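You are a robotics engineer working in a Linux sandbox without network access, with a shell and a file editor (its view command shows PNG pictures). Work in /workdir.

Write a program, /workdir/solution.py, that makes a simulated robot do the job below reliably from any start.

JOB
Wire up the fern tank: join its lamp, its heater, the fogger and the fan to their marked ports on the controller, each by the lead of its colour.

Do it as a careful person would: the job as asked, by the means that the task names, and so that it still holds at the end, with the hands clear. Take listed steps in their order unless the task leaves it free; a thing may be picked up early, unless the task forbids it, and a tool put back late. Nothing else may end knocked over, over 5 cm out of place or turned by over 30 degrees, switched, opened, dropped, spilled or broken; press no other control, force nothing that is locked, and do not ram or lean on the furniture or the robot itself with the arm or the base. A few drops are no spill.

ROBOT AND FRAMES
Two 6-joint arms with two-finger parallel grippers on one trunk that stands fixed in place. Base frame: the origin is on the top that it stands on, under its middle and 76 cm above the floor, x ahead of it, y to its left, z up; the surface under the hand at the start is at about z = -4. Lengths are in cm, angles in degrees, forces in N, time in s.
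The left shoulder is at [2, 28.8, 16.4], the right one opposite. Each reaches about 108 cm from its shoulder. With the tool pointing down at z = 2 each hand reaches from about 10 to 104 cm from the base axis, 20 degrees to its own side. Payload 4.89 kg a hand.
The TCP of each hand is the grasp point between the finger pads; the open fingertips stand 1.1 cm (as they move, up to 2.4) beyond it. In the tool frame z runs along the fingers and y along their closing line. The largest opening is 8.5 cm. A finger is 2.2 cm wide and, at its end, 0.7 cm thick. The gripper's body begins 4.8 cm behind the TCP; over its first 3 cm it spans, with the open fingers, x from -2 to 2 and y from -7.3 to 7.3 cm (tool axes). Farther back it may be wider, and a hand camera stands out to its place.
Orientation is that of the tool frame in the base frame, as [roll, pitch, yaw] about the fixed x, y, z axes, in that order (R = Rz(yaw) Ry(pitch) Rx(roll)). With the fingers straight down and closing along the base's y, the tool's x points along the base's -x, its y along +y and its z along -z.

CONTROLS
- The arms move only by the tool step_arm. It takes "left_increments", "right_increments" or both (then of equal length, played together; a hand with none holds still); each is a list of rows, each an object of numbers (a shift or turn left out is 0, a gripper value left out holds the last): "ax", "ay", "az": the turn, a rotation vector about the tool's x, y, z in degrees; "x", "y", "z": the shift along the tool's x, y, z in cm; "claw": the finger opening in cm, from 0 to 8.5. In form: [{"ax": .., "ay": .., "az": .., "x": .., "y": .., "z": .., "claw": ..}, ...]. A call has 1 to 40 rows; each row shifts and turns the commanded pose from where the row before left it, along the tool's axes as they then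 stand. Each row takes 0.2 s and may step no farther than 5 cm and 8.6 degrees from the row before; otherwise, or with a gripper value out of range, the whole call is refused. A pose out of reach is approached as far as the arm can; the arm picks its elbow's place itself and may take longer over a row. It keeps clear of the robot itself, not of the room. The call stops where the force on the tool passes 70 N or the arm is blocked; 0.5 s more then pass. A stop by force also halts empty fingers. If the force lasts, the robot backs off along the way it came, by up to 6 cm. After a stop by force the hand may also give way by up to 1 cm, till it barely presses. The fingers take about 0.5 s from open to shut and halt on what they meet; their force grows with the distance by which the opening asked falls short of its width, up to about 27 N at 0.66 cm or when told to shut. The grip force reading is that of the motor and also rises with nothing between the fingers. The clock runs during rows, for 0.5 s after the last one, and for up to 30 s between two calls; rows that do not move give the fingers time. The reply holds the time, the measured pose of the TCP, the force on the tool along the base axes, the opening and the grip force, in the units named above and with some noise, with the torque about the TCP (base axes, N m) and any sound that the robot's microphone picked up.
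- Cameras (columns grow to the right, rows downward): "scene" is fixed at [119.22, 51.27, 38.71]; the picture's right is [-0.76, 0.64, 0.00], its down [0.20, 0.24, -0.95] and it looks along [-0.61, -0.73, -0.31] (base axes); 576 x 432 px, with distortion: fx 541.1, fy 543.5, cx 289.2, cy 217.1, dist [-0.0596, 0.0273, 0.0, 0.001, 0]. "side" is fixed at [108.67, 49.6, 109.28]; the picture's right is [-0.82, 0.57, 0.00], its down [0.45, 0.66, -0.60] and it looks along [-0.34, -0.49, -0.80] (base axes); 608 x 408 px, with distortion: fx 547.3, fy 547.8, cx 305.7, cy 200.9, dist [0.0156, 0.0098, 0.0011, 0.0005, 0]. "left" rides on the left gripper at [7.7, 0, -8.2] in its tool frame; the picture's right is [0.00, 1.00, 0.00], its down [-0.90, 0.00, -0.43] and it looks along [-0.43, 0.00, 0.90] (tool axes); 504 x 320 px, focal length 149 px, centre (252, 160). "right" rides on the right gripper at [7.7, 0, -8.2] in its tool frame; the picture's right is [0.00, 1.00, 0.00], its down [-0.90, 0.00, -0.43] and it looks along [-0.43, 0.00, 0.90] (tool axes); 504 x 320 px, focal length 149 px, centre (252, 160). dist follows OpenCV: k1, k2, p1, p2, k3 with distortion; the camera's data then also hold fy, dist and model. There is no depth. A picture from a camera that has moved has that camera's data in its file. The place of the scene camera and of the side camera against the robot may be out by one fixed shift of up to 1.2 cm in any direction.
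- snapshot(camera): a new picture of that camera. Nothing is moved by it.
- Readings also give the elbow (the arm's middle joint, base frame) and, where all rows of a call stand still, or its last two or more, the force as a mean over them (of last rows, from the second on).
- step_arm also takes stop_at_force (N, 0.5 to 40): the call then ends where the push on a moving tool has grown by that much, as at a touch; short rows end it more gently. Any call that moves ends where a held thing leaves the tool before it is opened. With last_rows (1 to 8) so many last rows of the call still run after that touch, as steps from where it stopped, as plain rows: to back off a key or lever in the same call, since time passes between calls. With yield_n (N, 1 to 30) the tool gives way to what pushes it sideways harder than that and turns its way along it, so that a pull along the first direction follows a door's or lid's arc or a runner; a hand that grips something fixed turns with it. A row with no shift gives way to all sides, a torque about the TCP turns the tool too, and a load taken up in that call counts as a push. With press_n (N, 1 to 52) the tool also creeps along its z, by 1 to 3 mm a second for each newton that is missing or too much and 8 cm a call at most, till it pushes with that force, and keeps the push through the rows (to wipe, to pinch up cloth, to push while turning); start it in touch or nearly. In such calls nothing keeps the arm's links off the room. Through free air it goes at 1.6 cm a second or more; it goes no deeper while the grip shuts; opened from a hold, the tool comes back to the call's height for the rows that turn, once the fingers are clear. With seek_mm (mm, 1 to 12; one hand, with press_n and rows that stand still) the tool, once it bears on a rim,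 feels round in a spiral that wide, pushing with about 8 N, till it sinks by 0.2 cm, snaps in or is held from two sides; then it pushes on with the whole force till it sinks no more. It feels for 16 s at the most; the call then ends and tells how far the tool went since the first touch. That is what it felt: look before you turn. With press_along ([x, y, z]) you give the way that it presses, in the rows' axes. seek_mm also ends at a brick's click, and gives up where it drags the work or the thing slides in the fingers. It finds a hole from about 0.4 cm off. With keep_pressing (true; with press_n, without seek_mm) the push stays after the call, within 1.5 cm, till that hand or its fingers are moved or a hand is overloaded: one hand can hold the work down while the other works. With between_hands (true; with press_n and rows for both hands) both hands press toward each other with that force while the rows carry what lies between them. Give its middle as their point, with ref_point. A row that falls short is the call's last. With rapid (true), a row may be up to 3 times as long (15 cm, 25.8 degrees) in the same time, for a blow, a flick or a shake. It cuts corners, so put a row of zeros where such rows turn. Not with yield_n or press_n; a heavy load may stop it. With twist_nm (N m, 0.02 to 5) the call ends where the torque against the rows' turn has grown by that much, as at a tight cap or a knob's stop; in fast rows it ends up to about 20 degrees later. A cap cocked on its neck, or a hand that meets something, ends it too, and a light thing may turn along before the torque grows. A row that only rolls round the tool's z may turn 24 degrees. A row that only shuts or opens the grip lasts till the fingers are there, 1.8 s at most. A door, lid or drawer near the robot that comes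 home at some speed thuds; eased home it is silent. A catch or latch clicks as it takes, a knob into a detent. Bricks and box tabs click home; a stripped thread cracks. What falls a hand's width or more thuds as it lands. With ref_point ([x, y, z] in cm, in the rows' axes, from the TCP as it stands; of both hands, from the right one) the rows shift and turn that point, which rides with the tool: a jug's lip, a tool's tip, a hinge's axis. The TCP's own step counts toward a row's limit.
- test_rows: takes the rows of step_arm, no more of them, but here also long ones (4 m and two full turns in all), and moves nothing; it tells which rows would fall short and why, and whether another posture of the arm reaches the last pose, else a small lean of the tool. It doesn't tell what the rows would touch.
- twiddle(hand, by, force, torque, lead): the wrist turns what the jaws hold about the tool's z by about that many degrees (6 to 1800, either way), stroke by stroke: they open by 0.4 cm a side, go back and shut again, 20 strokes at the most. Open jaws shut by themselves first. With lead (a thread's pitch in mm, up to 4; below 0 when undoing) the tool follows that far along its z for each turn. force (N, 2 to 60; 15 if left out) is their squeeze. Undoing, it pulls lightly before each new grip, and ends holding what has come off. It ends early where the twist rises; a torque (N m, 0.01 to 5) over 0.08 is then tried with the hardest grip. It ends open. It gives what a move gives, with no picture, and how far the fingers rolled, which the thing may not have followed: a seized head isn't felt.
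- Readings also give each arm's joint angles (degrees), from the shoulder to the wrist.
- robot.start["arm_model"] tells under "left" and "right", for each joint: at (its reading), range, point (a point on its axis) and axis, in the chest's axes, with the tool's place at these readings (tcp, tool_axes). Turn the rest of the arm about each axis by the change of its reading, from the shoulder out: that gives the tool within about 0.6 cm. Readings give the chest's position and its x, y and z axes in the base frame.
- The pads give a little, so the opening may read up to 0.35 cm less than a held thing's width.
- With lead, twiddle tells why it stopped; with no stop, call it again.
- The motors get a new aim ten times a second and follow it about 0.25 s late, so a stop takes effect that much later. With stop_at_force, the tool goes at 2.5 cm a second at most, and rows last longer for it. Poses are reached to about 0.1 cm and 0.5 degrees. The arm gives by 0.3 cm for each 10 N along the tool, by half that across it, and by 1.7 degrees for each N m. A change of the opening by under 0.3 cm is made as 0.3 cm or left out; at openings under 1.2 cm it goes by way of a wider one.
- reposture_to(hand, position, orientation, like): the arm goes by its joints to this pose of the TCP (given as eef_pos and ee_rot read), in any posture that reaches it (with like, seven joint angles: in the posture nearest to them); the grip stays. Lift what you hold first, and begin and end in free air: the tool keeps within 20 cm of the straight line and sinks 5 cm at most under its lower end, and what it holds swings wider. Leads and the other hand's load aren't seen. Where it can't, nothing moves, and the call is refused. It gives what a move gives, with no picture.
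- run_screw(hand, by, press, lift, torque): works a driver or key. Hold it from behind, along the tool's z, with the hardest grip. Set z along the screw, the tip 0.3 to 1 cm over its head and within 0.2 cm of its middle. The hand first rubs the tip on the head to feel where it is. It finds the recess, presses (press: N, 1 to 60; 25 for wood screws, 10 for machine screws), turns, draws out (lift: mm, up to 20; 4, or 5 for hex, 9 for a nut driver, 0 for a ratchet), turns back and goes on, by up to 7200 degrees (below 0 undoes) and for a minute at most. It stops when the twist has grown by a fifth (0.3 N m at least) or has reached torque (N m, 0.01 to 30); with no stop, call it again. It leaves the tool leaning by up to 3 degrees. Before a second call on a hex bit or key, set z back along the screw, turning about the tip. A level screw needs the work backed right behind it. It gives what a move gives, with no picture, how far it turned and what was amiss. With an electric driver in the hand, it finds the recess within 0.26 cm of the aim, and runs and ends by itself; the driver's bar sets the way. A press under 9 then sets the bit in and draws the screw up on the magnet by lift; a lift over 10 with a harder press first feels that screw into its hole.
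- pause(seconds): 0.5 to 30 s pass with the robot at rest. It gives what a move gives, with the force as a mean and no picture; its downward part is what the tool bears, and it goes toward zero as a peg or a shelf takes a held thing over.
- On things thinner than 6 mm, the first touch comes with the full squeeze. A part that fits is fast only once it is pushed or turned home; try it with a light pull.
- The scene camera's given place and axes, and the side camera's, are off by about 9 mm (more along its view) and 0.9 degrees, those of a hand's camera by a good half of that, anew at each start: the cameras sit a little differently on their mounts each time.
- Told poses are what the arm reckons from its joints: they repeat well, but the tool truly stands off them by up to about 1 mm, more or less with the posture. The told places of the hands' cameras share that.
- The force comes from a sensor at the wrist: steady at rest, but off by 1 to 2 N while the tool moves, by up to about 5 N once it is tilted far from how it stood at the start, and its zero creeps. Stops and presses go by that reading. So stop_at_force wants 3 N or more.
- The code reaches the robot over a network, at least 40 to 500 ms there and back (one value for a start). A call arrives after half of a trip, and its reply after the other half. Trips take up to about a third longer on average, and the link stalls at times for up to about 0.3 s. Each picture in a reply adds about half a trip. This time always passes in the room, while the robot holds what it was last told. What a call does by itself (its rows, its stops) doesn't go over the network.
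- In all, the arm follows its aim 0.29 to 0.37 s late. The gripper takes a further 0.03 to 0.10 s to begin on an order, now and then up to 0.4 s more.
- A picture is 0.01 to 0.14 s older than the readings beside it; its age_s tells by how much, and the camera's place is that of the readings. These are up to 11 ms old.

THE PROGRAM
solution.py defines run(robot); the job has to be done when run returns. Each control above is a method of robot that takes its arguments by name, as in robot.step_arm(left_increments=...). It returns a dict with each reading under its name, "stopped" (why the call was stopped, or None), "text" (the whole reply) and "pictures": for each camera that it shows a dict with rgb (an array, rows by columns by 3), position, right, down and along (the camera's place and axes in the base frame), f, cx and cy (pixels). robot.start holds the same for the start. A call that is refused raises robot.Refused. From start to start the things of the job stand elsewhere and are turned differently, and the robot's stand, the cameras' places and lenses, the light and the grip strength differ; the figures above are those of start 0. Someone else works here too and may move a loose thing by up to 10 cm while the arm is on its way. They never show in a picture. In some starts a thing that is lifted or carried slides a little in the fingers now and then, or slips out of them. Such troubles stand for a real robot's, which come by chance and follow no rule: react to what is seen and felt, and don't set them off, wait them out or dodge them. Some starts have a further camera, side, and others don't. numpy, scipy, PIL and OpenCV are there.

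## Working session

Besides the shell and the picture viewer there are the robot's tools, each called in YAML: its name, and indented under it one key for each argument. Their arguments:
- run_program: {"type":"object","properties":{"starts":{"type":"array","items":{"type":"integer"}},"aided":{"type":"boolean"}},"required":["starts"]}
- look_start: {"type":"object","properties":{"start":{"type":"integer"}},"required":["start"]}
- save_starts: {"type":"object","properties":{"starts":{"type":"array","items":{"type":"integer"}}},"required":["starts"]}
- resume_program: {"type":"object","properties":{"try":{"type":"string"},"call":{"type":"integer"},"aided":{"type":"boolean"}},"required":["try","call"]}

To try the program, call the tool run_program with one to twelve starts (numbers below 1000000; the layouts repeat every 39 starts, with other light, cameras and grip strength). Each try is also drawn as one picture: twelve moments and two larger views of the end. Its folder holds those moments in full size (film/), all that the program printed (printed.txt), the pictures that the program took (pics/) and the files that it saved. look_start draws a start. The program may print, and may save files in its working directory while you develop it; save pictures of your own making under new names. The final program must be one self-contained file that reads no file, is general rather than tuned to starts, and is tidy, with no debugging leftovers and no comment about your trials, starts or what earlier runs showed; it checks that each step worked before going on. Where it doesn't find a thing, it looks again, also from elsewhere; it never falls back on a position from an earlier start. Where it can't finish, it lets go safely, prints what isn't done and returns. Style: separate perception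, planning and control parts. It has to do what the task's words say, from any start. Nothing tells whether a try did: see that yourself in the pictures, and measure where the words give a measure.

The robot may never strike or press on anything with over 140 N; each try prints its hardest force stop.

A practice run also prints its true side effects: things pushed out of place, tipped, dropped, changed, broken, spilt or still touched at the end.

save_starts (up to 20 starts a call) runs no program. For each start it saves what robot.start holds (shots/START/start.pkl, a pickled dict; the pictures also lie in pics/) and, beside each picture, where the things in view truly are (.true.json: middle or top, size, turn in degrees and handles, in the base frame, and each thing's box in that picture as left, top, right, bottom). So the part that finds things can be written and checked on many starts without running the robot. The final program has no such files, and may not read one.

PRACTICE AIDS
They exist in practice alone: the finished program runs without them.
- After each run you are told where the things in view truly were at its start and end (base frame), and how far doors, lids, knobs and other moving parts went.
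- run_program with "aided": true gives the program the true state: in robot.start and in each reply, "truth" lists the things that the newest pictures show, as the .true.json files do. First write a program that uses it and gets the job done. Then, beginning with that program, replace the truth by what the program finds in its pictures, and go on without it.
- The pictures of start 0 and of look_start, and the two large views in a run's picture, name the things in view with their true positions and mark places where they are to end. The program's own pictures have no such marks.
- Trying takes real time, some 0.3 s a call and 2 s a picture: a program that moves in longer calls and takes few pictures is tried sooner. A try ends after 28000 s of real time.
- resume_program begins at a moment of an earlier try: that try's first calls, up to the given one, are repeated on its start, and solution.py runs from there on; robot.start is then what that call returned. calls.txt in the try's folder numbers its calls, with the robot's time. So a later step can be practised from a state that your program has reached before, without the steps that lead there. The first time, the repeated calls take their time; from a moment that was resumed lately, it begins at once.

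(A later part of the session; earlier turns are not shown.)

```bash
cd /workdir; cat src/b_perc.py
```

```text
# ---------------------------------------------------------------------------
# Perception
# ---------------------------------------------------------------------------

# The least colour index of a thin lead; wood is itself somewhat yellow and red.
LEAD_TINT = {"yellow": 0.42, "red": 0.42, "blue": 0.22, "green": 0.22}


@dataclass
class Plug:
    colour: str
    middle: np.ndarray
    heading: float
    score: float


@dataclass(eq=False)
class Socket:
    """A marked socket; the heading is the way in, the housing a box in its axes from the hole."""
    colour: str
    hole: np.ndarray
    heading: float
    name: str = ""
    device: str = ""
    housing: tuple = ()
    filled: bool = False


class Bench:
    """The board with its sockets, and the housings that the hands must keep clear of."""

    def __init__(self, labels):
        """`labels` holds the two sockets of each colour; the four closest together are the controller's."""
        def spread(choice):
            return np.ptp([socket.hole for socket in choice], axis=0).sum()

        ports = min(itertools.product(*labels.values()), key=spread)
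        self.ports = {socket.colour: socket for socket in ports}
        self.inlets = {socket.colour: socket for pair in labels.values() for socket in pair if socket not in ports}
        self.sockets = [*self.ports.values(), *self.inlets.values()]
        for colour, name in DEVICES.items():
            port, inlet = self.ports[colour], self.inlets[colour]
            port.name, port.device, port.housing = f"controller's {name} port", "controller", HOUSINGS["port"]
            inlet.name, inlet.device, inlet.housing = name, "tank" if name in TANK_PARTS else name, HOUSINGS[name]
        holes = np.array([socket.hole for socket in self.sockets])
        spans = (holes[:, None] - holes).reshape(-1, 3)
        spans = spans[spans[:, 0] > 10]
        self.heading = np.degrees(np.median(np.arctan2(spans[:, 1], spans[:, 0])))
        self.origin = np.mean([socket.hole for socket in ports], 0) * [1, 1, 0]
        for socket in self.sockets:
            socket.heading = self.heading - 90

    def move_device(self, socket, hole, heading):
        """Give a socket a new place; the other sockets of its device go along."""
        pivot, swing = socket.hole, heading - socket.heading
        for other in self.sockets:
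            if other.device == socket.device:
                other.hole, other.heading = hole + level(swing) @ (other.hole - pivot), other.heading + swing

    def local(self, points):
        """Along the row of devices, out from their fronts and up, from the controller's middle."""
        return (points - self.origin) @ level(self.heading)

    def place(self, along, out, height):
        return self.origin + level(self.heading) @ [along, out, height]

    def in_front(self, points):
        """Whether the points lie out in front of the row of housings."""
        return (self.local(points)[..., 1] > 0) & (self.distance(points) > 0.3)

    def floor(self, points):
        flat = self.local(points)[..., :2]
        return np.where(((flat > BOARD_OUTLINE[0]) & (flat < BOARD_OUTLINE[1])).all(-1), BOARD_Z, TABLE_Z)

    def distance(self, points):
        """From each point to the nearest housing."""
        distances = []
        for socket in self.sockets:
            local = (points - socket.hole) @ level(socket.heading)
            beyond = np.maximum(socket.housing[0] - local, local - socket.housing[1])
            distances.append(np.linalg.norm(np.maximum(beyond, 0), axis=-1) + np.minimum(beyond.max(-1), 0))
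        return np.min(distances, 0)


class View:
    """One picture of a hand camera, with the camera's corrected place."""

    def __init__(self, picture, tool, mount, opening):
        self.rgb = np.asarray(picture["rgb"], np.float32)[..., :3]
        self.focal = np.array([picture["f"], picture.get("fy", picture["f"])])
        self.centre = np.array([picture["cx"], picture["cy"]])
        self.tool, self.opening = tool, opening
        self.remount(mount)
        self.covered = np.zeros(self.rgb.shape[:2], np.float32)
        self.cover([tool.points(corners) for corners in finger_parts(opening)])
        self.indices = {}

    def remount(self, mount):
        camera = self.tool.carrying(mount)
        self.position, self.axes = camera.position, camera.axes

    def project(self, points):
        local = (np.asarray(points) - self.position) @ self.axes
        return local[..., :2] / np.maximum(local[..., 2:], 0.1) * self.focal + self.centre

    def shows(self, points):
        """Whether the points lie in the picture and clear of the fingers."""
        u, v = np.moveaxis(self.project(points), -1, 0)
        height, width = self.rgb.shape[:2]
        inside = (u > 8) & (u < width - 8) & (v > 8) & (v < height - 8)
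        return inside & (sample(self.covered, np.stack([u, v], -1)) < 0.5)

    def cover(self, parts):
        """Mark what the hand's own parts, each given by its corners, hide."""
        for corners in parts:
            hull = cv2.convexHull(np.round(self.project(corners)).astype(np.int32))
            cv2.fillConvexPoly(self.covered, hull, 1.0)
        self.covered = cv2.dilate(self.covered, np.ones((7, 7), np.uint8))

    def ray(self, pixel):
        direction = self.axes @ np.append((np.asarray(pixel) - self.centre) / self.focal, 1.0)
        return direction / np.linalg.norm(direction)

    def index(self, colour):
        """How strongly each pixel shows the colour; independent of the light's strength."""
        if colour not in self.indices:
            r, g, b = cv2.split(cv2.GaussianBlur(self.rgb, (0, 0), 0.6))
            value = np.maximum(np.maximum(r, g), b) + 8
            if colour == "dark":
                self.indices[colour] = -value / np.median(value)
            else:
                self.indices[colour] = {
                    "yellow": 1.6 * (np.minimum(r, g) - b) - 0.22 * value,
                    "red": r - g - np.abs(g - b) + 0.08 * value,
                    "green": 1.5 * (g - np.maximum(r, b)) + 0.05 * value,
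                    "blue": 1.3 * (b - (r + g) / 2) + 0.1 * value,
                }[colour] / value
        return self.indices[colour]


def sample(image, pixels):
    pixels = np.asarray(pixels)
    values = ndimage.map_coordinates(image, pixels.reshape(-1, 2).T[::-1], order=1, mode="nearest")
    return values.reshape(pixels.shape[:-1])


def climb(score, start, steps):
    """The parameters near `start` with the highest score."""
    start, steps = np.asarray(start, float), np.asarray(steps, float)
    simplex = np.vstack([np.zeros(len(start)), np.eye(len(start))])
    found = minimize(lambda k: -score(start + k * steps), simplex[0], method="Nelder-Mead",
                     options={"initial_simplex": simplex, "xatol": 0.02, "fatol": 1e-4})
    return start + found.x * steps


def pad_edges(opening):
    """Points on the free edges of both finger pads: pairs along each edge, and a point inside."""
    tip, half = fingertip_reach(opening) - PAD_BEVEL, PAD_HALF_WIDTH
    first, second, inside = [], [], []
    for side in (-1, 1):
        inner, outer = side * opening / 2, side * (opening / 2 + PAD_THICKNESS)
        for a, b, count in (([half, inner, tip], [half, outer, tip], 8),
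                            ([half, inner, tip], [-half, inner, tip], 8),
                            ([-half, inner, tip], [-half, inner, tip - 3.0], 8),
                            ([half, outer, tip], [half, outer, tip - 1.0], 4)):
            points = np.linspace(a, b, count + 4)
            first.append(points[2:-2])
            second.append(points[3:-1])
            inside.append(np.tile([0.3, (inner + outer) / 2, tip - 1.0], (count, 1)))
    return np.array([np.vstack(part) for part in (first, second, inside)])


def calibrate_mount(views):
    """The camera's true pose on the hand, from the outline of the fingers, and how well that fits."""
    edges = [view.tool.points(pad_edges(view.opening)) for view in views]

    def mount(change):
        return Pose(CAMERA_PLACE + CAMERA_AXES @ change[:3], CAMERA_AXES @ turn([0.0, 0.0, change[3]]))

    def contrast(change, gap):
        scores = []
        for view, points in zip(views, edges):
            view.remount(mount(change))
            first, second, inside = view.project(points)
            normals = (second - first)[:, ::-1] * [1, -1]
            normals *= (np.sign(np.sum(normals * (first - inside), 1)) / np.linalg.norm(normals, axis=1))[:, None]
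            inner, outer = sample(view.index("dark"), [first - gap * normals, first + gap * normals])
            scores.append(np.tanh(1.5 * (inner - outer)).mean())
        return np.mean(scores)

    across = np.arange(-1.6, 1.61, 0.2)
    grid = itertools.product(across, across, np.arange(-2.4, 2.41, 0.3), [0.0])
    change = np.array(max(grid, key=lambda c: contrast(np.array(c), 2.5)))
    for gap in (2.0, 1.0):
        change = climb(lambda c: contrast(c, gap), change, [0.05 * gap] * 3 + [0.3 * gap])
    return mount(change), contrast(change, 2.0)


def label_points(margin):
    """Points just inside and just outside a label's edge, from its hole; x points into the hole."""
    inside, outside = [], []
    for points, m in ((inside, -margin), (outside, margin)):
        for height in (-0.8, -0.3, 0.2, 0.7):
            points += [[0, side * (LABEL_HALF_WIDTH + m), height] for side in (-1, 1)]
        for across in (-1.1, -0.4, 0.4, 1.1):
            points += [[0, across, -LABEL_BELOW - m]]
    inside += [[0, across, 0.7] for across in (-0.6, 0.6)]
    outside += [[0, across, LABEL_ABOVE + margin] for across in (-0.9, 0.9)]
    return np.array(inside), np.array(outside)


def label_score(views, colour, holes, heading, margin):
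    """How well a label with its hole at each of `holes` fits the pictures that show that place."""
    inside, outside = (holes[..., None, :] + points @ level(heading).T for points in label_points(margin))
    total, count = 0.0, 0.0
    for view in views:
        image = np.clip(view.index(colour), 0.25, 0.75)
        seen = view.shows(holes)
        step = sample(image, view.project(inside)) - sample(image, view.project(outside))
        total, count = total + seen * 2 * step.mean(-1), count + seen
    return total / np.maximum(count, min(len(views), 2))


def find_labels(views, colour, low, high, headings, most):
    """The best labels of a colour within a box, as (hole, heading)."""
    grid = np.stack(np.meshgrid(*(np.arange(a, b + 0.1, 0.9) for a, b in zip(low, high))), -1).reshape(-1, 3)
    coloured = sum(view.shows(grid) * (sample(view.index(colour), view.project(grid - 0.8 * UP)) > 0.4)
                   for view in views)
    grid = grid[coloured >= min(len(views), 2)]
    scores = np.array([label_score(views, colour, grid, heading, 0.6) for heading in headings])
    found = []
    while len(found) < most and scores.size and scores.max() > 0.4:
        k, i = np.unravel_index(scores.argmax(), scores.shape)
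        hole = climb(lambda p: label_score(views, colour, p, headings[k], 0.4), grid[i], [0.4] * 3)
        if label_score(views, colour, hole, headings[k], 0.5) > 0.55:
            found.append((hole, headings[k]))
        scores[:, np.linalg.norm(grid - grid[i], axis=1) < 6] = 0
    return found


def find_bench(views):
    """The bench, if the pictures show two labels of each colour."""
    labels = {colour: [Socket(colour, *label) for label in find_labels(views, colour, *LABEL_REGION, [-90], 2)]
              for colour in DEVICES}
    return Bench(labels) if all(len(pair) == 2 for pair in labels.values()) else None


def find_hole(view, colour, guess, heading, reach):
    """The ray through the dark hole on a label, looked for within `reach` of the guess."""
    pitch = 0.04
    span = np.arange(-reach - 1.0, reach + 1.01, pitch)
    across, height = np.meshgrid(span, span)
    points = guess + np.dstack([0 * across, across, height]) @ level(heading).T
    chroma = np.clip(view.index(colour), 0, None) * view.rgb.max(2)
    pixels = view.project(points)
    patch = cv2.GaussianBlur(sample(chroma, pixels), (0, 0), 0.17 / pitch)
    tint = cv2.GaussianBlur(sample(view.index(colour), pixels), (0, 0), 0.1 / pitch)
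    around = [np.round(0.72 / pitch * np.array([np.cos(a), np.sin(a)])).astype(int)
              for a in np.radians(np.arange(0, 360, 45))]
    ring = np.array([np.roll(patch, shift, (0, 1)) for shift in around])
    on_label = np.min([np.roll(tint, shift, (0, 1)) for shift in around], 0) > 0.38
    depth = (1 - patch / (ring.mean(0) + 1)) * on_label * (np.hypot(across, height) < reach)
    depth *= ring.min(0) > 0.6 * ring.mean(0)
    best = np.unravel_index(depth.argmax(), depth.shape)
    if depth[best] < 0.25 or patch[best] > ndimage.minimum_filter(patch, 7)[best] + 0.03 * ring.mean(0)[best]:
        return None
    weight = np.clip(depth - 0.6 * depth[best], 0, None) * (np.linalg.norm(points - points[best], axis=2) < 0.5)
    return view.ray(view.project(np.tensordot(weight, points, 2) / weight.sum()))


def meet(rays, guess, doubt):
    """The point nearest to all rays (origin, direction); `doubt` is how far off the guess may be."""
    normal, target = np.eye(3) / doubt ** 2, guess / doubt ** 2
    for origin, direction in rays:
        across = (np.eye(3) - np.outer(direction, direction)) / (0.005 * np.linalg.norm(guess - origin)) ** 2
        normal, target = normal + across, target + across @ origin
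    return np.linalg.solve(normal, target)


def outline(view, corners, count=36):
    """Evenly spread points on the outline of a convex body, and the outward normals there."""
    hull = cv2.convexHull(view.project(corners).astype(np.float32))[:, 0].astype(float)
    edges = np.roll(hull, -1, 0) - hull
    lengths = np.linalg.norm(edges, axis=1) + 1e-6
    ends = np.cumsum(lengths)
    along = (np.arange(count) + 0.5) / count * ends[-1]
    k = np.searchsorted(ends, along)
    tangents = edges[k] / lengths[k, None]
    return hull[k] + tangents * (along - ends[k] + lengths[k])[:, None], tangents[:, ::-1] * [1, -1]


def plug_score(views, colour, middle, axes, margin):
    """How well a plug's body, x toward its tip, fits the pictures."""
    half = np.array([PLUG_LENGTH, PLUG_WIDTH - 0.1, PLUG_WIDTH - 0.1]) / 2
    corners = middle + box_corners(-half, half) @ axes.T
    scores = []
    for view in views:
        points, normals = outline(view, corners)
        gap = max(0.8, margin * view.focal[0] / np.linalg.norm(middle - view.position))
        inner, outer = sample(view.index(colour), [points - gap * normals, points + gap * normals])
        scores.append(np.mean(np.tanh(2 * (inner - outer)) * np.clip(inner / 0.4, 0, 1)))
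    return np.mean(scores)


def cable_score(views, colour, middle, axes):
    """How surely a cable leaves the plug's rear end."""
    behind = np.arange(0.6, 4.0, 0.3)[:, None]
    aside = np.linspace(-1, 1, 15) * (0.1 + 0.35 * behind)
    points = middle + np.dstack([0 * aside - PLUG_LENGTH / 2 - behind, aside, 0 * aside - 0.1 * behind]) @ axes.T
    return np.mean([np.clip(sample(view.index(colour), view.project(points)).max(1), 0.2, 0.6) for view in views])


def fit_plug(views, colour, guess):
    """Fit a plug that lies level at the height of the guess."""
    def pose(p):
        return np.append(p[:2], guess[2]), level(p[2])

    def score(p, margin):
        return plug_score(views, colour, *pose(p), margin)

    best = max((np.append(guess[:2] + shift * level(heading)[:2, 0], heading)
                for heading in range(0, 180, 15) for shift in (-0.6, 0.0, 0.6)), key=lambda p: score(p, 0.3))
    for margin in (0.3, 0.12):
        best = climb(lambda p: score(p, margin), best, [margin, margin, 20 * margin])
    best = max((best, best + [0, 0, 180]), key=lambda p: cable_score(views, colour, *pose(p)))
    return Plug(colour, pose(best)[0], wrap(best[2]), score(best, 0.25))


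def find_plugs(views, colour, bench, centre, reach):
    """The loose plugs of a colour within `reach` of a place, best first."""
    pitch = 0.15
    x, y = np.meshgrid(*(np.arange(c - reach, c + reach, pitch) for c in centre[:2]))
    ground = np.dstack([x, y, 0 * x])
    ground[..., 2] = bench.floor(ground) + PLUG_WIDTH / 2
    seen = np.array([view.shows(ground) for view in views])
    tint = np.array([sample(view.index(colour), view.project(ground)) > 0.4 for view in views])
    solid = (tint | ~seen).all(0) & seen.any(0) & bench.in_front(ground)
    thickness = ndimage.gaussian_filter(ndimage.distance_transform_edt(solid) * pitch, 2)
    peaks = (thickness > 0.34) & (thickness < 1.3) & (thickness == ndimage.maximum_filter(thickness, 21))
    fits = [fit_plug([view for view in views if view.shows(guess)], colour, guess) for guess in ground[peaks][:16]]
    found = []
    for plug in sorted(fits, key=lambda fit: -fit.score):
        if plug.score > 0.45 and all(np.linalg.norm(plug.middle - other.middle) > 2.5 for other in found):
            found.append(plug)
    return found


def blend_fits(close, earlier):
    """A picture from behind tells a plug's place along its axis poorly; an earlier fit that agrees helps."""
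    axis, gap = level(close.heading)[:, 0], earlier.middle - close.middle
    if np.linalg.norm(gap) < 0.9:
        close.middle = close.middle + 0.7 * (gap @ axis) * axis
    return close


def find_litter(views, colour, bench, centre, reach):
    """Places on the ground, within `reach` of a place, that leads of the other colours cover."""
    x, y = np.meshgrid(*(np.arange(c - reach, c + reach, 0.25) for c in centre[:2]))
    ground = np.c_[x.ravel(), y.ravel(), np.zeros(x.size)]
    ground[:, 2] = bench.floor(ground) + CABLE_WIDTH / 2
    seen = np.array([view.shows(ground) for view in views])
    tint = np.array([[sample(ndimage.maximum_filter(view.index(other), 3), view.project(ground)) > LEAD_TINT[other]
                      for view in views] for other in DEVICES if other != colour])
    return ground[(tint | ~seen).all(1).any(0) & seen.any(0) & bench.in_front(ground)]


def sign_of_slide(views, colour, held):
    """How much better the held plug fits the pictures well off its supposed place in the fingers than near it."""
    def score(view, shift, pitch):
        plug = view.tool.carrying(held)
        across = np.cross(plug.position - view.position, plug.axes[:, 1])
        middle = plug.position + shift * across / np.linalg.norm(across)
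        return plug_score([view], colour, middle, plug.axes @ turn([0, pitch, 0]), 0.12)

    shifts = np.arange(-1.4, 1.41, 0.07)
    scores = np.array([np.mean([score(view, shift, pitch) for view in views for pitch in (-4, 4)]) for shift in shifts])
    return scores.max() - scores[np.abs(shifts) < 0.33].max()


def sight_hole(view, socket, reach):
    """The ray through a socket's hole, if the picture shows it from near by and from the front."""
    sight = socket.hole - view.position
    distance = np.linalg.norm(sight)
    if view.shows(socket.hole) and distance < 32 and sight @ level(socket.heading)[:, 0] > 0.45 * distance:
        return find_hole(view, socket.colour, socket.hole, socket.heading, reach)
    return None


def measure_hole(views, socket, sightings=2):
    """Update a socket's hole if enough of the pictures show it, and tell whether they did."""
    rays = [(view.position, sight_hole(view, socket, 1.5)) for view in views]
    rays = [ray for ray in rays if ray[1] is not None]
    if len(rays) >= sightings:
        socket.hole = meet(rays, socket.hole, 0.75)
    return len(rays) >= sightings


def measure_heading(views, socket):
    """The way into a socket, from the direction of its label's lower edge."""
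    headings = socket.heading + np.arange(-30, 30.1, 0.5)
    across, height = np.meshgrid(np.linspace(-1.4, 1.4, 15), np.arange(-0.5, 0.51, 0.04) - LABEL_BELOW)
    points = np.array([socket.hole + np.dstack([0 * across, across, height]) @ level(heading).T for heading in headings])
    scores = 0 * headings
    for view in views:
        tint = sample(view.index(socket.colour), view.project(points)) * view.shows(points).all(1, keepdims=True)
        scores += (tint[:, 5:] - tint[:, :-5]).mean(2).max(1)
    return headings[scores.argmax()]


def find_socket_again(views, socket, bench):
    """Look round a socket's last known place for its label, in case the device has been moved."""
    reach = np.array([12.0, 12.0, 0.0])
    twin = next(other for other in bench.sockets if other.colour == socket.colour and other is not socket)
    headings = bench.heading - 90 + np.arange(-45, 46, 15)
    for label in find_labels(views, socket.colour, socket.hole - reach, socket.hole + reach, headings, 2):
        found = Socket(socket.colour, *label)
        if np.linalg.norm(found.hole - twin.hole) > 3:
            measure_hole(views, found)
            return bench.move_device(socket, found.hole, measure_heading(views, found))


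def refine_mount(mount, views, sockets):
    """Adjust the camera's pose about the fingertips, and the holes, until the rays through each hole meet."""
    sights = [(view, k, sight_hole(view, socket, 1.5)) for view in views for k, socket in enumerate(sockets)]
    sights = [(view, k, view.project(view.position + ray)) for view, k, ray in sights if ray is not None]
    pivot = np.array([0.0, 0.0, fingertip_reach(PLUG_WIDTH)])
    holes = np.array([socket.hole for socket in sockets])
    doubts = np.array([0.1, 0.1, 0.15] + [0.8] * 3 + [1.0] * holes.size)

    def moved(change):
        swing = mount.axes @ turn(change[3:6]) @ mount.axes.T
        return Pose(pivot + swing @ (mount.position - pivot) + mount.axes @ change[:3], swing @ mount.axes)

    def errors(change):
        trial, places = moved(change), holes + change[6:].reshape(-1, 3)
        for view in views:
            view.remount(trial)
        return np.concatenate([*((view.project(places[k]) - pixel) / 0.3 for view, k, pixel in sights), change / doubts])

    change = least_squares(errors, 0 * doubts, loss="soft_l1").x
    for socket, shift in zip(sockets, change[6:].reshape(-1, 3)):
        socket.hole = socket.hole + shift
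    return moved(change)
```

```bash
cd /workdir; cat src/d_ctrl.py; cat dev/spy.py dev/fault.py; cat dev/mk dev/mkf; cat dev/lg.py dev/c.py
```

```text
# ---------------------------------------------------------------------------
# Control
# ---------------------------------------------------------------------------

TOUCH_FORCE = 5.0
PUSH_FORCE = 18.0
ROCK_FORCE = 20.0
ARM_GIVE = 0.03
PUSH_DEPTH = 2.5
TIPPING_HEIGHT = 8.0
# Across and up from the hole; a plug's tip droops a little.
PUSH_OFFSETS = [(0, 0.1), (0, 0.5), (0, -0.3), (0.4, 0.1), (-0.4, 0.1)]
TRIES = 7
REPAIR_ROUNDS = 2


def shift_row(shift):
    return dict(zip("xyz", map(float, shift)))


class Hand:
    """One arm with its gripper and camera."""

    def __init__(self, robot, side, elbow_ceiling):
        self.robot, self.side, self.reply = robot, side, robot.start
        self.kinematics = Kinematics(robot.start["arm_model"][side], np.array(robot.start["chest position"]),
                                     elbow_ceiling)
        self.mount = Pose(CAMERA_PLACE, CAMERA_AXES)
        self.planner = None
        self.held, self.colour = None, None

    def reading(self, name):
        return np.array(self.reply[f"{self.side}_{name}"], float)

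    @property
    def pose(self):
        return Pose(self.reading("eef_pos"), Rotation.from_euler("xyz", self.reading("ee_rot"), degrees=True).as_matrix())

    @property
    def joints(self):
        return self.reading("joint angles")

    @property
    def opening(self):
        return float(self.reading("width"))

    @property
    def holds_plug(self):
        return self.held is not None and abs(self.opening - PLUG_WIDTH) < 0.25

    @property
    def heard_snap(self):
        return "snap" in str(self.reply.get("heard"))

    def step(self, rows, **options):
        try:
            self.reply = self.robot.step_arm(**{f"{self.side}_increments": rows}, **options)
        except self.robot.Refused as refusal:
            raise Trouble(f"a move was refused: {refusal}") from refusal
        return self.reply["stopped"]

    def rows_through(self, poses, shift, angle):
        """Rows that lead through the poses with a soft start and end, at most `shift` and `angle` each."""
        poses = [self.pose, *poses]
        marks = np.cumsum([0.0] + [a.steps_to(b, shift, angle) + 1e-6 for a, b in zip(poses, poses[1:])])
        count = int(marks[-1]) + 3
        speeds = np.minimum(1.0, np.minimum(np.arange(count) + 0.5, count - 0.5 - np.arange(count)) / 2)
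        rows, last = [], poses[0]
        for index in np.interp(np.cumsum(speeds) / speeds.sum() * marks[-1], marks, np.arange(len(poses))):
            k = min(int(index), len(poses) - 2)
            pose = poses[k].toward(poses[k + 1], index - k)
            values = [*(last.axes.T @ (pose.position - last.position)), *turn_between(last.axes, pose.axes)]
            rows.append(dict(zip(("x", "y", "z", "ax", "ay", "az"), map(float, values))))
            last = pose
        return rows

    def follow(self, poses, shift=3.0, angle=7.0):
        way = [self.pose, *poses]
        for course in (poses, poses[-1:]):
            rows = self.rows_through(course, shift, angle)
            for first in range(0, len(rows), 40):
                stopped = self.step(rows[first:first + 40])
                if "leant on" in self.reply["text"]:
                    self.back_off(way)
                    raise Trouble(f"the {self.side} arm met something")
                if stopped:
                    raise Trouble(f"the {self.side} arm {stopped}")
            if self.pose.steps_to(poses[-1], 1.5, 5.0) < 1:
                return
        raise Trouble(f"the {self.side} arm fell short")

    def back_off(self, way):
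        """Go back a little along the way that the hand came."""
        gaps = np.array([self.pose.steps_to(pose, 4.0, 12.0) for pose in way])
        k = max((k for k in range(gaps.argmin()) if gaps[k] > 1), default=0)
        self.move(self.pose.toward(way[k], 1 / max(gaps[k], 1)))

    def move(self, pose):
        """A short, slow move whose end need not be exact."""
        self.step(self.rows_through([pose], 1.5, 5.0))

    def feel_toward(self, pose, shift):
        """Go toward a pose until something is touched."""
        self.step(self.rows_through([pose], shift, 5.0)[:40], stop_at_force=TOUCH_FORCE)

    def travel(self, goal, shift=3.0):
        self.follow(self.planner.path(self.joints, goal, self.opening), shift)

    def take_posture(self, joints):
        self.follow(self.kinematics.poses(sweep(self.joints, joints)), 2.5, 4.0)

    def set_opening(self, opening):
        self.step([{"claw": float(opening)}])

    def release(self, opening=GRASP_OPENING):
        self.set_opening(opening)
        self.held = None

    def look(self):
        picture = self.robot.snapshot(camera=self.side)["pictures"][self.side]
        axes = np.array([picture["right"], picture["down"], picture["along"]]).T @ CAMERA_AXES.T
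        return View(picture, Pose(np.array(picture["position"]) - axes @ CAMERA_PLACE, axes), self.mount, self.opening)

    def look_from(self, stations):
        """A picture from each (along, out, height, skew, tilt) before the bench that the hand can get to."""
        bench, views = self.planner.bench, []
        for along, out, height, skew, tilt in stations:
            try:
                goal = self.planner.reachable(bench.place(along, out, height), bench.heading - 90 + skew, tilt)
                path = self.planner.path(self.joints, goal, self.opening)
            except Trouble:
                continue
            self.follow(path)
            views.append(self.look())
        return views

    def calibrate(self):
        """Find the camera's mount from the fingers' outline, against another background if it is faint."""
        home, fits = self.pose, []
        for spin in (0, 30, -30):
            if spin:
                self.follow([Pose(home.position, home.axes @ turn([0, 0, spin]))])
            views = []
            for opening in (8.5, 2.0):
                self.set_opening(opening)
                views.append(self.look())
            fits.append(calibrate_mount(views))
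            self.mount, quality = max(fits, key=lambda fit: fit[1])
            if quality > 0.42:
                return

    def depth(self, socket, point):
        """How far a point of the tool stands beyond a socket's face."""
        return (self.pose.points(point) - socket.hole) @ level(socket.heading)[:, 0]

    def push(self, socket):
        """Push the held plug along its axis, only so far that a device cannot be tipped over."""
        count = max(1, round((PUSH_DEPTH - self.depth(socket, self.held.points(PLUG_TIP))) / 0.2))
        self.step([shift_row(0.2 * self.held.axes[:, 0])] * count, stop_at_force=PUSH_FORCE)

    def rock(self):
        """Press the held plug on while swinging it up and down about its tip."""
        swings = [0.0] * 3 + [1.5] * 4 + [-1.5] * 8 + [1.5] * 4 + [0.0] * 2
        self.step([{"ay": swing} for swing in swings], press_n=ROCK_FORCE, press_along=self.held.axes[:, 0].tolist(),
                  ref_point=self.held.points(PLUG_TIP).tolist())

    def grip_farther_back(self, distance):
        """Shift the fingers back along a plug that stands in its socket."""
        shift = distance * self.held.axes[:, 0]
        self.set_opening(PLUG_WIDTH + 0.6)
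        self.step([shift_row(-shift / 2)] * 2)
        self.set_opening(0)

    def push_home(self, socket):
        """Push the held plug into a socket, with a second go if it sticks; tell whether it was heard to snap in."""
        self.push(socket)
        if not self.heard_snap and self.holds_plug:
            if self.depth(socket, [-PAD_HALF_WIDTH, 0, fingertip_reach(PLUG_WIDTH)]) > -0.2:
                self.grip_farther_back(0.7)
                self.push(socket)
            elif socket.hole[2] > TIPPING_HEIGHT:
                self.push(socket)
            else:
                self.rock()
        snapped = self.heard_snap
        axis = self.held.axes[:, 0]
        force = -self.reading("contact_force") @ self.pose.axes @ axis
        if force > 8:
            self.step([shift_row(-ARM_GIVE * (force - 4) * axis)])
        return snapped


# ---- development harness ----
import pickle,traceback,time
np.set_printoptions(precision=1,suppress=True,linewidth=170)
def _f(a): return ','.join(f'{v:.1f}' for v in np.ravel(a))
class Spy:
    def __init__(s,r): s.r=r;s.start=r.start;s.Refused=r.Refused;s.log=[];s.T={};s.truth=[];s.tag='';s.t=0;s.job=None;s.inh=None;s.dev={}
    def __getattr__(s,n):
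        def f(**k):
            o=getattr(s.r,n)(**k);s.log.append((n,k,o,s.tag));s.truth=o.get('truth',[]);s.t=o.get('t',s.t)
            for t in s.truth:
                s.T[t['name']]=t
                if t['name'] in('fogger','airing fan','controller','fern tank','climate set board'):
                    c=np.append(t['centre'],t['yaw']);p=s.dev.setdefault(t['name'],c)
                    if np.abs(c-p)[:3].max()>.9 or abs(wrap(c[3]-p[3]))>4: print(f' MOVED #{len(s.log)}',s.tag,t['name'],_f(c-p));s.dev[t['name']]=c
            if n=='step_arm':
                if o.get('heard') or o['stopped'] or 'leant' in o['text']:
                    if not('stop_at_force' in k and o.get('heard')=='snap'): print(f' ! #{len(s.log)}',s.tag,o.get('heard') or '',str(o['stopped'] or '').replace('stopped in ','')[:60],'leant'*('leant' in o['text']))
                h=s.job and(s.job.left if 'left_increments' in k else s.job.right)
                if h and h.held is not None:
                    P=Pose(np.array(o[h.side+'_eef_pos']),Rotation.from_euler('xyz',o[h.side+'_ee_rot'],degrees=True).as_matrix()).carrying(h.held);t=_near(s,h.colour,P.position)
                    if t:
                        e=np.append((t['centre']-P.position)@P.axes,abs(t['tilt']-90)-abs(np.degrees(np.arcsin(P.axes[2,0]))))
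                        if 'stop_at_force' not in k and o[h.side+'_width']<2 and np.abs((e-(s.inh if s.inh is not None else 0))/[.45,.3,.25,6]).max()>1: print(f' SLID #{len(s.log)}',s.tag,_f(e));s.inh=e
                        if s.inh is None: s.inh=e
                elif h: s.inh=None
            return o
        return f
def _near(spy,c,p):
    P=[t for t in spy.truth if t['name']==c+' barrel plug']
    return min(P,key=lambda t:np.linalg.norm(t['centre']-p)) if P else None
def _wrap(cls,name,after=None):
    f=getattr(cls,name)
    def g(self,*a,**k):
        old=SPY.tag;SPY.tag=name
        try: r=f(self,*a,**k)
        finally: SPY.tag=old
        if after: after(self,a,r)
        return r
    setattr(cls,name,g)
_run=run
def run(robot):
    global SPY
    SPY=spy=Spy(robot);S={'views':[],'notes':[]}
    look=Hand.look
    def look2(h):
        v=look(h);S['views'].append((len(spy.log),h.side,spy.tag,v.position,v.axes,h.opening));return v
    Hand.look=look2
    def note(*a): S['notes'].append(f'#{len(spy.log)} {spy.t:.0f}s '+' '.join(map(str,a)))
    def made(j,a,r): spy.job=j
    def found(j,a,r):
        p=r[0]
        if p is None: return
        t=_near(spy,p.colour,p.middle);e=t and (t['centre']-p.middle)@level(p.heading)
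        note('found',p.colour,_f(j.bench.local(p.middle)[:2]),f'{wrap(p.heading-j.bench.heading):.0f} sc {p.score:.2f}',t and (_f(e),t['tilt']))
        if t and(np.abs(e).max()>.5 or abs(t['tilt']-90)>5): print(' ODD',S['notes'][-1])
    def picked(j,a,r): note('held',r,_f(a[0].held.position),a[0].opening,spy.inh is not None and _f(spy.inh))
    def inserted(j,a,r):
        s=a[1];t=_near(spy,s.colour,s.hole);note('in',s.name,t and (_f((t['centre']-s.hole)@level(s.heading)),t['tilt']))
    def sighted(j,a,r):
        t=spy.T.get('controller');S['bench']=(j.bench.origin,j.bench.heading)
        if t: note('sighted',a[0].side,_f(a[0].mount.position),_f(turn_between(CAMERA_AXES,a[0].mount.axes)),'ports',_f((np.mean([s.hole for s in j.bench.ports.values()],0)-t['centre'])@level(t['yaw']-180)-[0,5,-.1]))
    _wrap(Job,'__init__',made);_wrap(Job,'sight_in',sighted);_wrap(Job,'lay_down',lambda j,a,r:note('laid',_f(j.bench.local(r))))
    _wrap(Job,'inspect');_wrap(Job,'aim');_wrap(Job,'draw_out');_wrap(Job,'park');_wrap(Job,'find',found);_wrap(Job,'pick',picked);_wrap(Job,'insert',inserted)
    try: _run(spy)
    except Exception: print(traceback.format_exc()[-400:])
    finally:
        print('end',spy.t,'s',len(spy.log),'calls; filled',spy.job.bench and sum(s.filled for s in spy.job.bench.sockets))
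        open('notes.txt','w').write('\n'.join(S['notes'])+'\n')
        pickle.dump((spy.log,S),open('log.pkl','wb'))

# ---- fault injection (development only) ----
_run2=run
def run(robot):
    rng=np.random.default_rng(int(abs(robot.start['left_eef_pos'][0]*100+robot.start['right_eef_pos'][1]*1000))+SEED)
    step=Hand.step
    def step2(h,rows,**k):
        if h.holds_plug and not k and len(rows)>3 and 'x' in rows[0] and rng.random()<P_DROP:
            step(h,rows[:rng.integers(2,len(rows)+1)]);print(f' DROP #{len(SPY.log)}',SPY.tag,h.colour,_f(h.planner.bench.local(h.pose.position)))
            held,h.held=h.held,None;step(h,[{'claw':2.2}]);step(h,[{'claw':0.}]);h.held=held
            return 'the held thing left the tool'
        return step(h,rows,**k)
    Hand.step=step2
    pick=Job.pick
    def pick2(j,h,plug,views):
        if rng.random()<P_MOVE:
            d=rng.uniform(-7,7,3)*[1,.3,0];plug.middle=plug.middle+d;print(' FAKE MOVE',plug.colour,_f(d))
        r=pick(j,h,plug,views)
        if rng.random()<P_SLIDE:
            d=rng.normal(0,[.35,0,.3,6]);h.held=Pose(h.held.points(d[:3]),h.held.axes@turn([0,d[3],0]));print(' FAKE SLIDE',plug.colour,_f(d))
        return r
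    Job.pick=pick2
    global blend_fits
    bf=blend_fits
    def bf2(a,b):
        p=bf(a,b)
        if rng.random()<P_LEAD: p.middle=p.middle+.85*level(p.heading)[:,0];print(f' FAKE LEAD #{len(SPY.log)}',p.colour)
        return p
    blend_fits=bf2
    con=Job.connect;done=set()
    def con2(j,s,near):
        if s.name in DEV and s.name not in done:
            done.add(s.name);j.bench.move_device(s,s.hole+level(j.bench.heading)@[*DEV[s.name][:2],0],s.heading+DEV[s.name][2]);print(' FAKE DEVICE',s.name)
        return con(j,s,near)
    Job.connect=con2
    _run2(robot)
#!/bin/sh
cd /workdir; cat src/[a-e]_*.py dev/spy.py > solution.py; python -c "import solution"
#!/bin/bash
cd /workdir; (cat src/[a-e]_*.py dev/spy.py; echo "$1"; cat dev/fault.py) > solution.py
"""python dev/lg.py run lo hi [colour]: calls of a run"""
import sys,glob,pickle,numpy as np
d=sorted(glob.glob('/workdir/runs/'+sys.argv[1]+'*'))[0];L,S=pickle.load(open(d+'/log.pkl','rb'));c=sys.argv[4] if len(sys.argv)>4 else None
h='left'
for i,(n,k,o,tag) in enumerate(L,1):
    if n=='step_arm': h='left' if 'left_increments' in k else 'right'
    if int(sys.argv[2])<=i<=int(sys.argv[3]):
        P=[t for t in o.get('truth',[]) if c and t['name']==c+' barrel plug']
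        p=min(P,key=lambda t:np.linalg.norm(np.array(t['centre'])-o.get(h+'_eef_pos',last))) if P else None
        if n=='snapshot': print(i,'snap',p and (p['centre'],p['tilt']));continue
        last=o[h+'_eef_pos']
        print(i,tag,len(k.get(h+'_increments',[])),{a:b for a,b in k.items() if 'incr' not in a and a!='press_along'},o['t'],*[o.get(h+'_'+a) for a in('eef_pos','ee_rot','contact_force','torque','width')],o.get('heard') or '',o.get(f'the {h} tool went since the first touch',''),(o['stopped'] or '')[:90],p and (p['centre'],p['tilt']))
    elif n=='step_arm': last=o[h+'_eef_pos']
"""python dev/c.py run cols scale call... : montage of the snapshots of these calls (lo:hi allowed)"""
import sys,glob,pickle
from PIL import Image,ImageDraw
import numpy as np
d=sorted(glob.glob('/workdir/runs/'+sys.argv[1]+'*'))[0];cols=int(sys.argv[2]);k=float(sys.argv[3]);L,S=pickle.load(open(d+'/log.pkl','rb'));I=[]
for a in sys.argv[4:]:
    if a[0]=='f':
        f=glob.glob(d+'/film/%02d_*'%int(a[1:]))[0];I.append((Image.open(f).convert('RGB'),f.split('/')[-1]));continue
    lo,hi=map(int,(a+':'+a).split(':')[:2])
    for i in range(lo,min(hi,len(L))+1):
        n,kw,o,tag=L[i-1]
        if n=='snapshot': I.append((Image.fromarray(np.asarray(o['pictures'][kw['camera']]['rgb'])[...,:3].astype('u1')),f'{i} {tag}'))
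I=[(i.resize((int(i.width*k),int(i.height*k)),Image.BICUBIC),t) for i,t in I]
w=max(i.width for i,_ in I);h=max(i.height for i,_ in I);M=Image.new('RGB',(w*min(cols,len(I)),h*((len(I)+cols-1)//cols)))
for n,(i,t) in enumerate(I):
    ImageDraw.Draw(i).text((3,3),t,fill='white',stroke_width=1,stroke_fill='black');M.paste(i,((n%cols)*w,(n//cols)*h))
M.save('/workdir/dev/z.png')
```

```bash
cd /workdir; ls runs | tail -12; cat runs/032_start21/notes.txt | cut -c1-220 | head -120
```

```text
028_start9
029_start17
030_start30
030_start33
030_start35
030_start37
030_start38
030_start7
031_start18
031_start21
032_start18
032_start21
#19 24s sighted left 7.8,0.3,-7.1 -0.4,0.1,0.3 ports -0.1,0.1,-0.1
#40 69s sighted right 6.8,0.1,-7.1 -0.5,0.1,-0.1 ports -0.0,0.1,-0.1
#44 74s found red 20.2,14.4 0 sc 0.74 ('-0.0,-0.0,0.1', 90)
#51 86s held True -0.1,-0.0,2.5 1.28 0.0,-0.0,0.1,-0.4
#66 117s laid 22.1,13.0,-2.2
#70 123s found red 22.7,12.9 -18 sc 0.74 ('0.0,-0.1,0.1', 90)
#76 133s held True -0.1,-0.0,2.4 1.32 0.0,-0.0,-0.0,-0.2
#84 148s in heater ('-1.2,0.0,0.1', 90)
#88 152s found yellow 20.2,7.6 3 sc 0.64 ('-0.0,-0.0,0.1', 90)
#100 170s held False 0.1,0.0,2.9 1.41 0.2,0.2,0.0,-1.3
#106 178s laid 22.0,11.0,-2.2
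#110 184s found yellow 22.4,11.2 -2 sc 0.66 ('-0.1,0.1,0.2', 81)
#116 194s held True -0.0,-0.0,2.6 1.32 -0.1,0.0,0.2,9.6
#153 242s laid 14.0,22.0,-3.3
#157 247s found yellow 13.9,22.1 -76 sc 0.67 ('-0.1,0.0,0.1', 89)
#164 258s held False 0.1,-0.0,2.8 1.32 0.1,-0.1,-0.0,-3.2
#170 267s laid 13.6,22.0,-3.2
#174 273s found yellow 14.0,22.1 -72 sc 0.67 ('-0.1,0.0,0.1', 89)
#185 287s held False 0.1,-0.0,2.8 1.36 0.1,-0.1,0.0,-4.3
#191 296s laid 13.7,22.0,-3.2
#195 302s found yellow 14.0,22.1 -69 sc 0.67 ('-0.2,0.0,0.1', 89)
#202 312s held False 0.1,-0.0,2.6 1.32 -0.9,0.1,0.0,-0.7
#208 322s laid 14.0,22.0,-3.2
#212 327s found yellow 13.4,22.4 -66 sc 0.65 ('-0.1,0.0,0.1', 89)
#218 337s held False 0.0,-0.0,2.6 1.32 -0.1,0.0,0.1,-1.2
#255 383s laid 14.0,22.1,-3.3
#259 389s found yellow 14.1,22.2 -69 sc 0.66 ('-0.1,0.1,0.1', 90)
#266 400s held False 0.1,-0.0,2.8 1.32 -1.0,0.0,0.1,-1.9
#277 418s laid 22.0,9.0,-2.2
#285 438s found yellow -16.0,9.3 -156 sc 0.65 ('0.1,0.2,0.1', 90)
#292 449s held False 0.1,-0.0,2.9 1.32 0.1,0.0,-0.0,-0.0
#298 458s laid -16.0,6.9,-2.2
#302 463s found yellow -16.3,7.0 -155 sc 0.66 ('-0.1,0.1,0.1', 89)
#308 473s held True -0.1,0.0,2.4 1.32 0.0,0.0,0.1,-0.3
#316 487s in controller's lamp port ('-1.2,0.1,0.1', 89)
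#320 492s found red -22.7,16.4 -164 sc 0.73 ('-0.0,0.1,0.1', 90)
#327 503s held True -0.1,-0.0,2.6 1.28 0.1,-0.0,-0.0,0.3
#335 517s in controller's heater port ('-1.2,0.1,0.1', 90)
#339 522s found green -36.0,10.9 -180 sc 0.86 ('-0.0,0.1,0.1', 90)
#346 534s held True -0.1,0.0,2.5 1.32 -0.9,-0.0,0.0,-0.2
#354 552s laid -42.0,13.0,-2.2
#358 557s found green -11.7,12.7 -50 sc 0.83 ('0.1,-0.1,0.1', 90)
#364 566s held True -0.1,-0.0,2.4 1.28 -0.7,0.0,-0.0,-0.0
#382 592s in controller's fan port ('-1.4,0.1,0.1', 90)
#386 596s found blue -36.0,4.1 -180 sc 0.88 ('-0.0,0.1,0.1', 90)
#395 610s held False 0.1,-0.0,2.9 1.36 0.2,-0.2,-0.0,-6.3
#403 629s laid -32.0,9.0,-2.1
#407 633s found blue -12.9,9.9 -35 sc 0.86 ('0.1,-0.1,0.1', 90)
#413 643s held True -0.1,-0.0,2.5 1.32 0.2,-0.0,-0.0,-0.5
#421 657s in controller's fogger port ('-1.3,0.1,0.1', 90)
#425 662s found blue -32.8,8.4 -132 sc 0.88 ('0.1,0.1,0.1', 90)
#432 672s held True -0.1,-0.0,2.5 1.28 0.1,0.0,0.0,-0.0
#450 698s in fogger ('-0.8,-0.1,0.1', 92)
#454 701s found green -42.6,14.6 -147 sc 0.83 ('0.0,0.1,0.1', 90)
#461 712s held True -0.1,-0.0,2.5 1.32 -0.9,-0.0,0.0,0.8
#473 732s in fan ('-1.1,0.1,0.0', 91)
#487 757s found yellow 21.6,9.5 -81 sc 0.63 ('0.1,0.0,0.1', 90)
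#494 768s held False 0.2,-0.0,2.8 1.41 0.3,-0.2,-0.1,-4.9
#500 778s laid 12.0,9.1,-2.1
#504 782s found yellow 12.4,8.9 -104 sc 0.67 ('-0.0,-0.0,0.1', 85)
#511 793s held False -0.0,-0.0,2.6 1.32 0.3,-0.0,0.1,1.7
#517 802s laid 10.3,9.1,-2.3
#521 805s found yellow 10.5,9.1 -110 sc 0.66 ('-0.0,-0.1,0.1', 85)
#528 815s held False 0.1,-0.0,2.6 1.32 -0.8,-0.0,0.1,-1.1
#534 824s laid 10.0,6.9,-2.2
#538 828s found yellow 10.4,7.9 -111 sc 0.66 ('0.0,-0.0,0.1', 86)
#545 838s held False -0.0,-0.0,2.6 1.32 0.2,-0.0,0.1,-1.1
#551 846s laid 10.2,7.0,-2.3
#555 850s found yellow 10.5,6.9 -108 sc 0.66 ('-0.1,-0.1,0.1', 87)
#562 860s held False -0.1,-0.0,2.5 1.32 0.1,0.0,0.0,0.8
#568 869s laid 10.6,7.0,-2.1
#572 872s found yellow 10.9,7.1 -106 sc 0.67 ('0.0,-0.0,0.1', 86)
#579 882s held False -0.0,-0.0,2.5 1.32 0.2,-0.1,0.0,0.9
#616 926s laid 11.9,13.0,-2.3
#620 931s found yellow 12.0,13.0 -104 sc 0.64 ('-0.0,0.0,0.1', 89)
#646 983s found yellow 13.5,11.8 -100 sc 0.66 ('-0.1,0.0,0.1', 87)
#653 994s held False 0.1,-0.0,2.8 1.36 -0.8,-0.1,0.1,-4.7
#659 1002s laid 10.9,9.0,-2.2
#663 1006s found yellow 11.2,10.0 -105 sc 0.66 ('-0.0,-0.1,0.1', 86)
#670 1016s held False 0.0,-0.0,2.6 1.32 0.0,0.0,0.1,-1.8
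#676 1025s laid 8.9,9.0,-2.2
#680 1029s found yellow 9.2,9.1 -111 sc 0.65 ('-0.0,-0.0,0.1', 87)
#686 1038s held False -0.0,-0.0,2.6 1.32 0.0,-0.0,0.1,-0.7
#692 1046s laid 6.9,9.0,-2.3
#696 1050s found yellow 7.2,9.0 -118 sc 0.57 ('-0.0,0.0,0.1', 88)
#703 1060s held False -0.1,-0.0,2.6 1.32 0.3,0.0,0.0,0.7
#709 1068s laid 7.4,9.0,-2.1
#713 1072s found yellow 7.7,8.9 -113 sc 0.60 ('-0.1,-0.0,0.1', 87)
#720 1082s held False -0.1,-0.0,2.4 1.32 0.1,-0.0,0.1,2.3
#726 1090s laid 7.8,9.0,-2.3
#730 1094s found yellow 8.1,9.0 -110 sc 0.65 ('-0.0,-0.0,0.1', 87)
#737 1104s held False -0.1,-0.0,2.5 1.28 -0.1,-0.1,0.0,1.9
#774 1148s laid 12.0,13.1,-2.2
#778 1152s found yellow 11.6,13.0 -122 sc 0.63 ('-0.0,-0.1,0.1', 87)
#784 1164s held False -0.4,0.0,1.8 1.32 -0.9,-0.1,0.1,1.5
#795 1182s laid 12.0,13.0,-2.3
```

```bash
cd /workdir; cat runs/032_start21/printed.txt | cut -c1-160 | head -40; python dev/c.py 032_start21 4 0.8 117:133
```

```text
 FAKE DEVICE heater
 ! #57 insert  row 15 (right hand): the force on the tool changed by as muc 
Taking the red lead again: the plug does not go into the heater.
Taking the yellow lead again: the plug needs a better grasp.
 ODD #110 184s found yellow 22.4,11.2 -2 sc 0.66 ('-0.1,0.1,0.2', 81)
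 SLID #116 pick -0.1,0.0,0.2,9.6
 SLID #122 aim -0.1,-0.0,0.2,-0.6
 SLID #128 aim -0.0,0.0,0.3,7.9
 SLID #132 aim -0.1,0.0,0.3,-0.6
 SLID #138 aim -0.1,0.0,0.2,7.7
 SLID #142 aim -0.1,0.0,0.2,-0.4
Taking the yellow lead again: the hole of the lamp is not to be seen.
 SLID #148 lay_down -0.1,0.0,0.2,8.7
Taking the yellow lead again: the plug needs a better grasp.
 SLID #165 lay_down 0.2,-0.1,-0.1,3.6
 FAKE LEAD #177 yellow
Taking the yellow lead again: the plug needs a better grasp.
 SLID #186 lay_down 0.1,-0.1,0.0,4.3
 FAKE LEAD #198 yellow
 SLID #202 pick -0.9,0.1,0.0,-0.7
Taking the yellow lead again: the plug needs a better grasp.
Taking the yellow lead again: the hole of the lamp is not to be seen.
 FAKE LEAD #262 yellow
 SLID #266 pick -1.0,0.0,0.1,-1.9
Taking the yellow lead again: the plug has slid in the fingers.
Taking the yellow lead again: the plug needs a better grasp.
 FAKE LEAD #342 green
 SLID #346 pick -0.9,-0.0,0.0,-0.2
 FAKE DEVICE controller's fan port
 FAKE LEAD #360 green
 SLID #364 pick -0.7,0.0,-0.0,-0.0
 SLID #395 pick 0.2,-0.2,-0.0,-6.3
 SLID #398 lay_down 0.2,-0.2,-0.1,4.7
 ! #401 lay_down  row 7 (left hand): the force on the tool changed by as much  
 FAKE DEVICE fogger
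 FAKE DEVICE fan
 FAKE LEAD #457 green
 SLID #461 pick -0.9,-0.0,0.0,0.8
 ! #467 insert  row 17 (left hand): the force on the tool changed by as much 
 SLID #469 insert -0.1,0.0,-0.2,1.9
```

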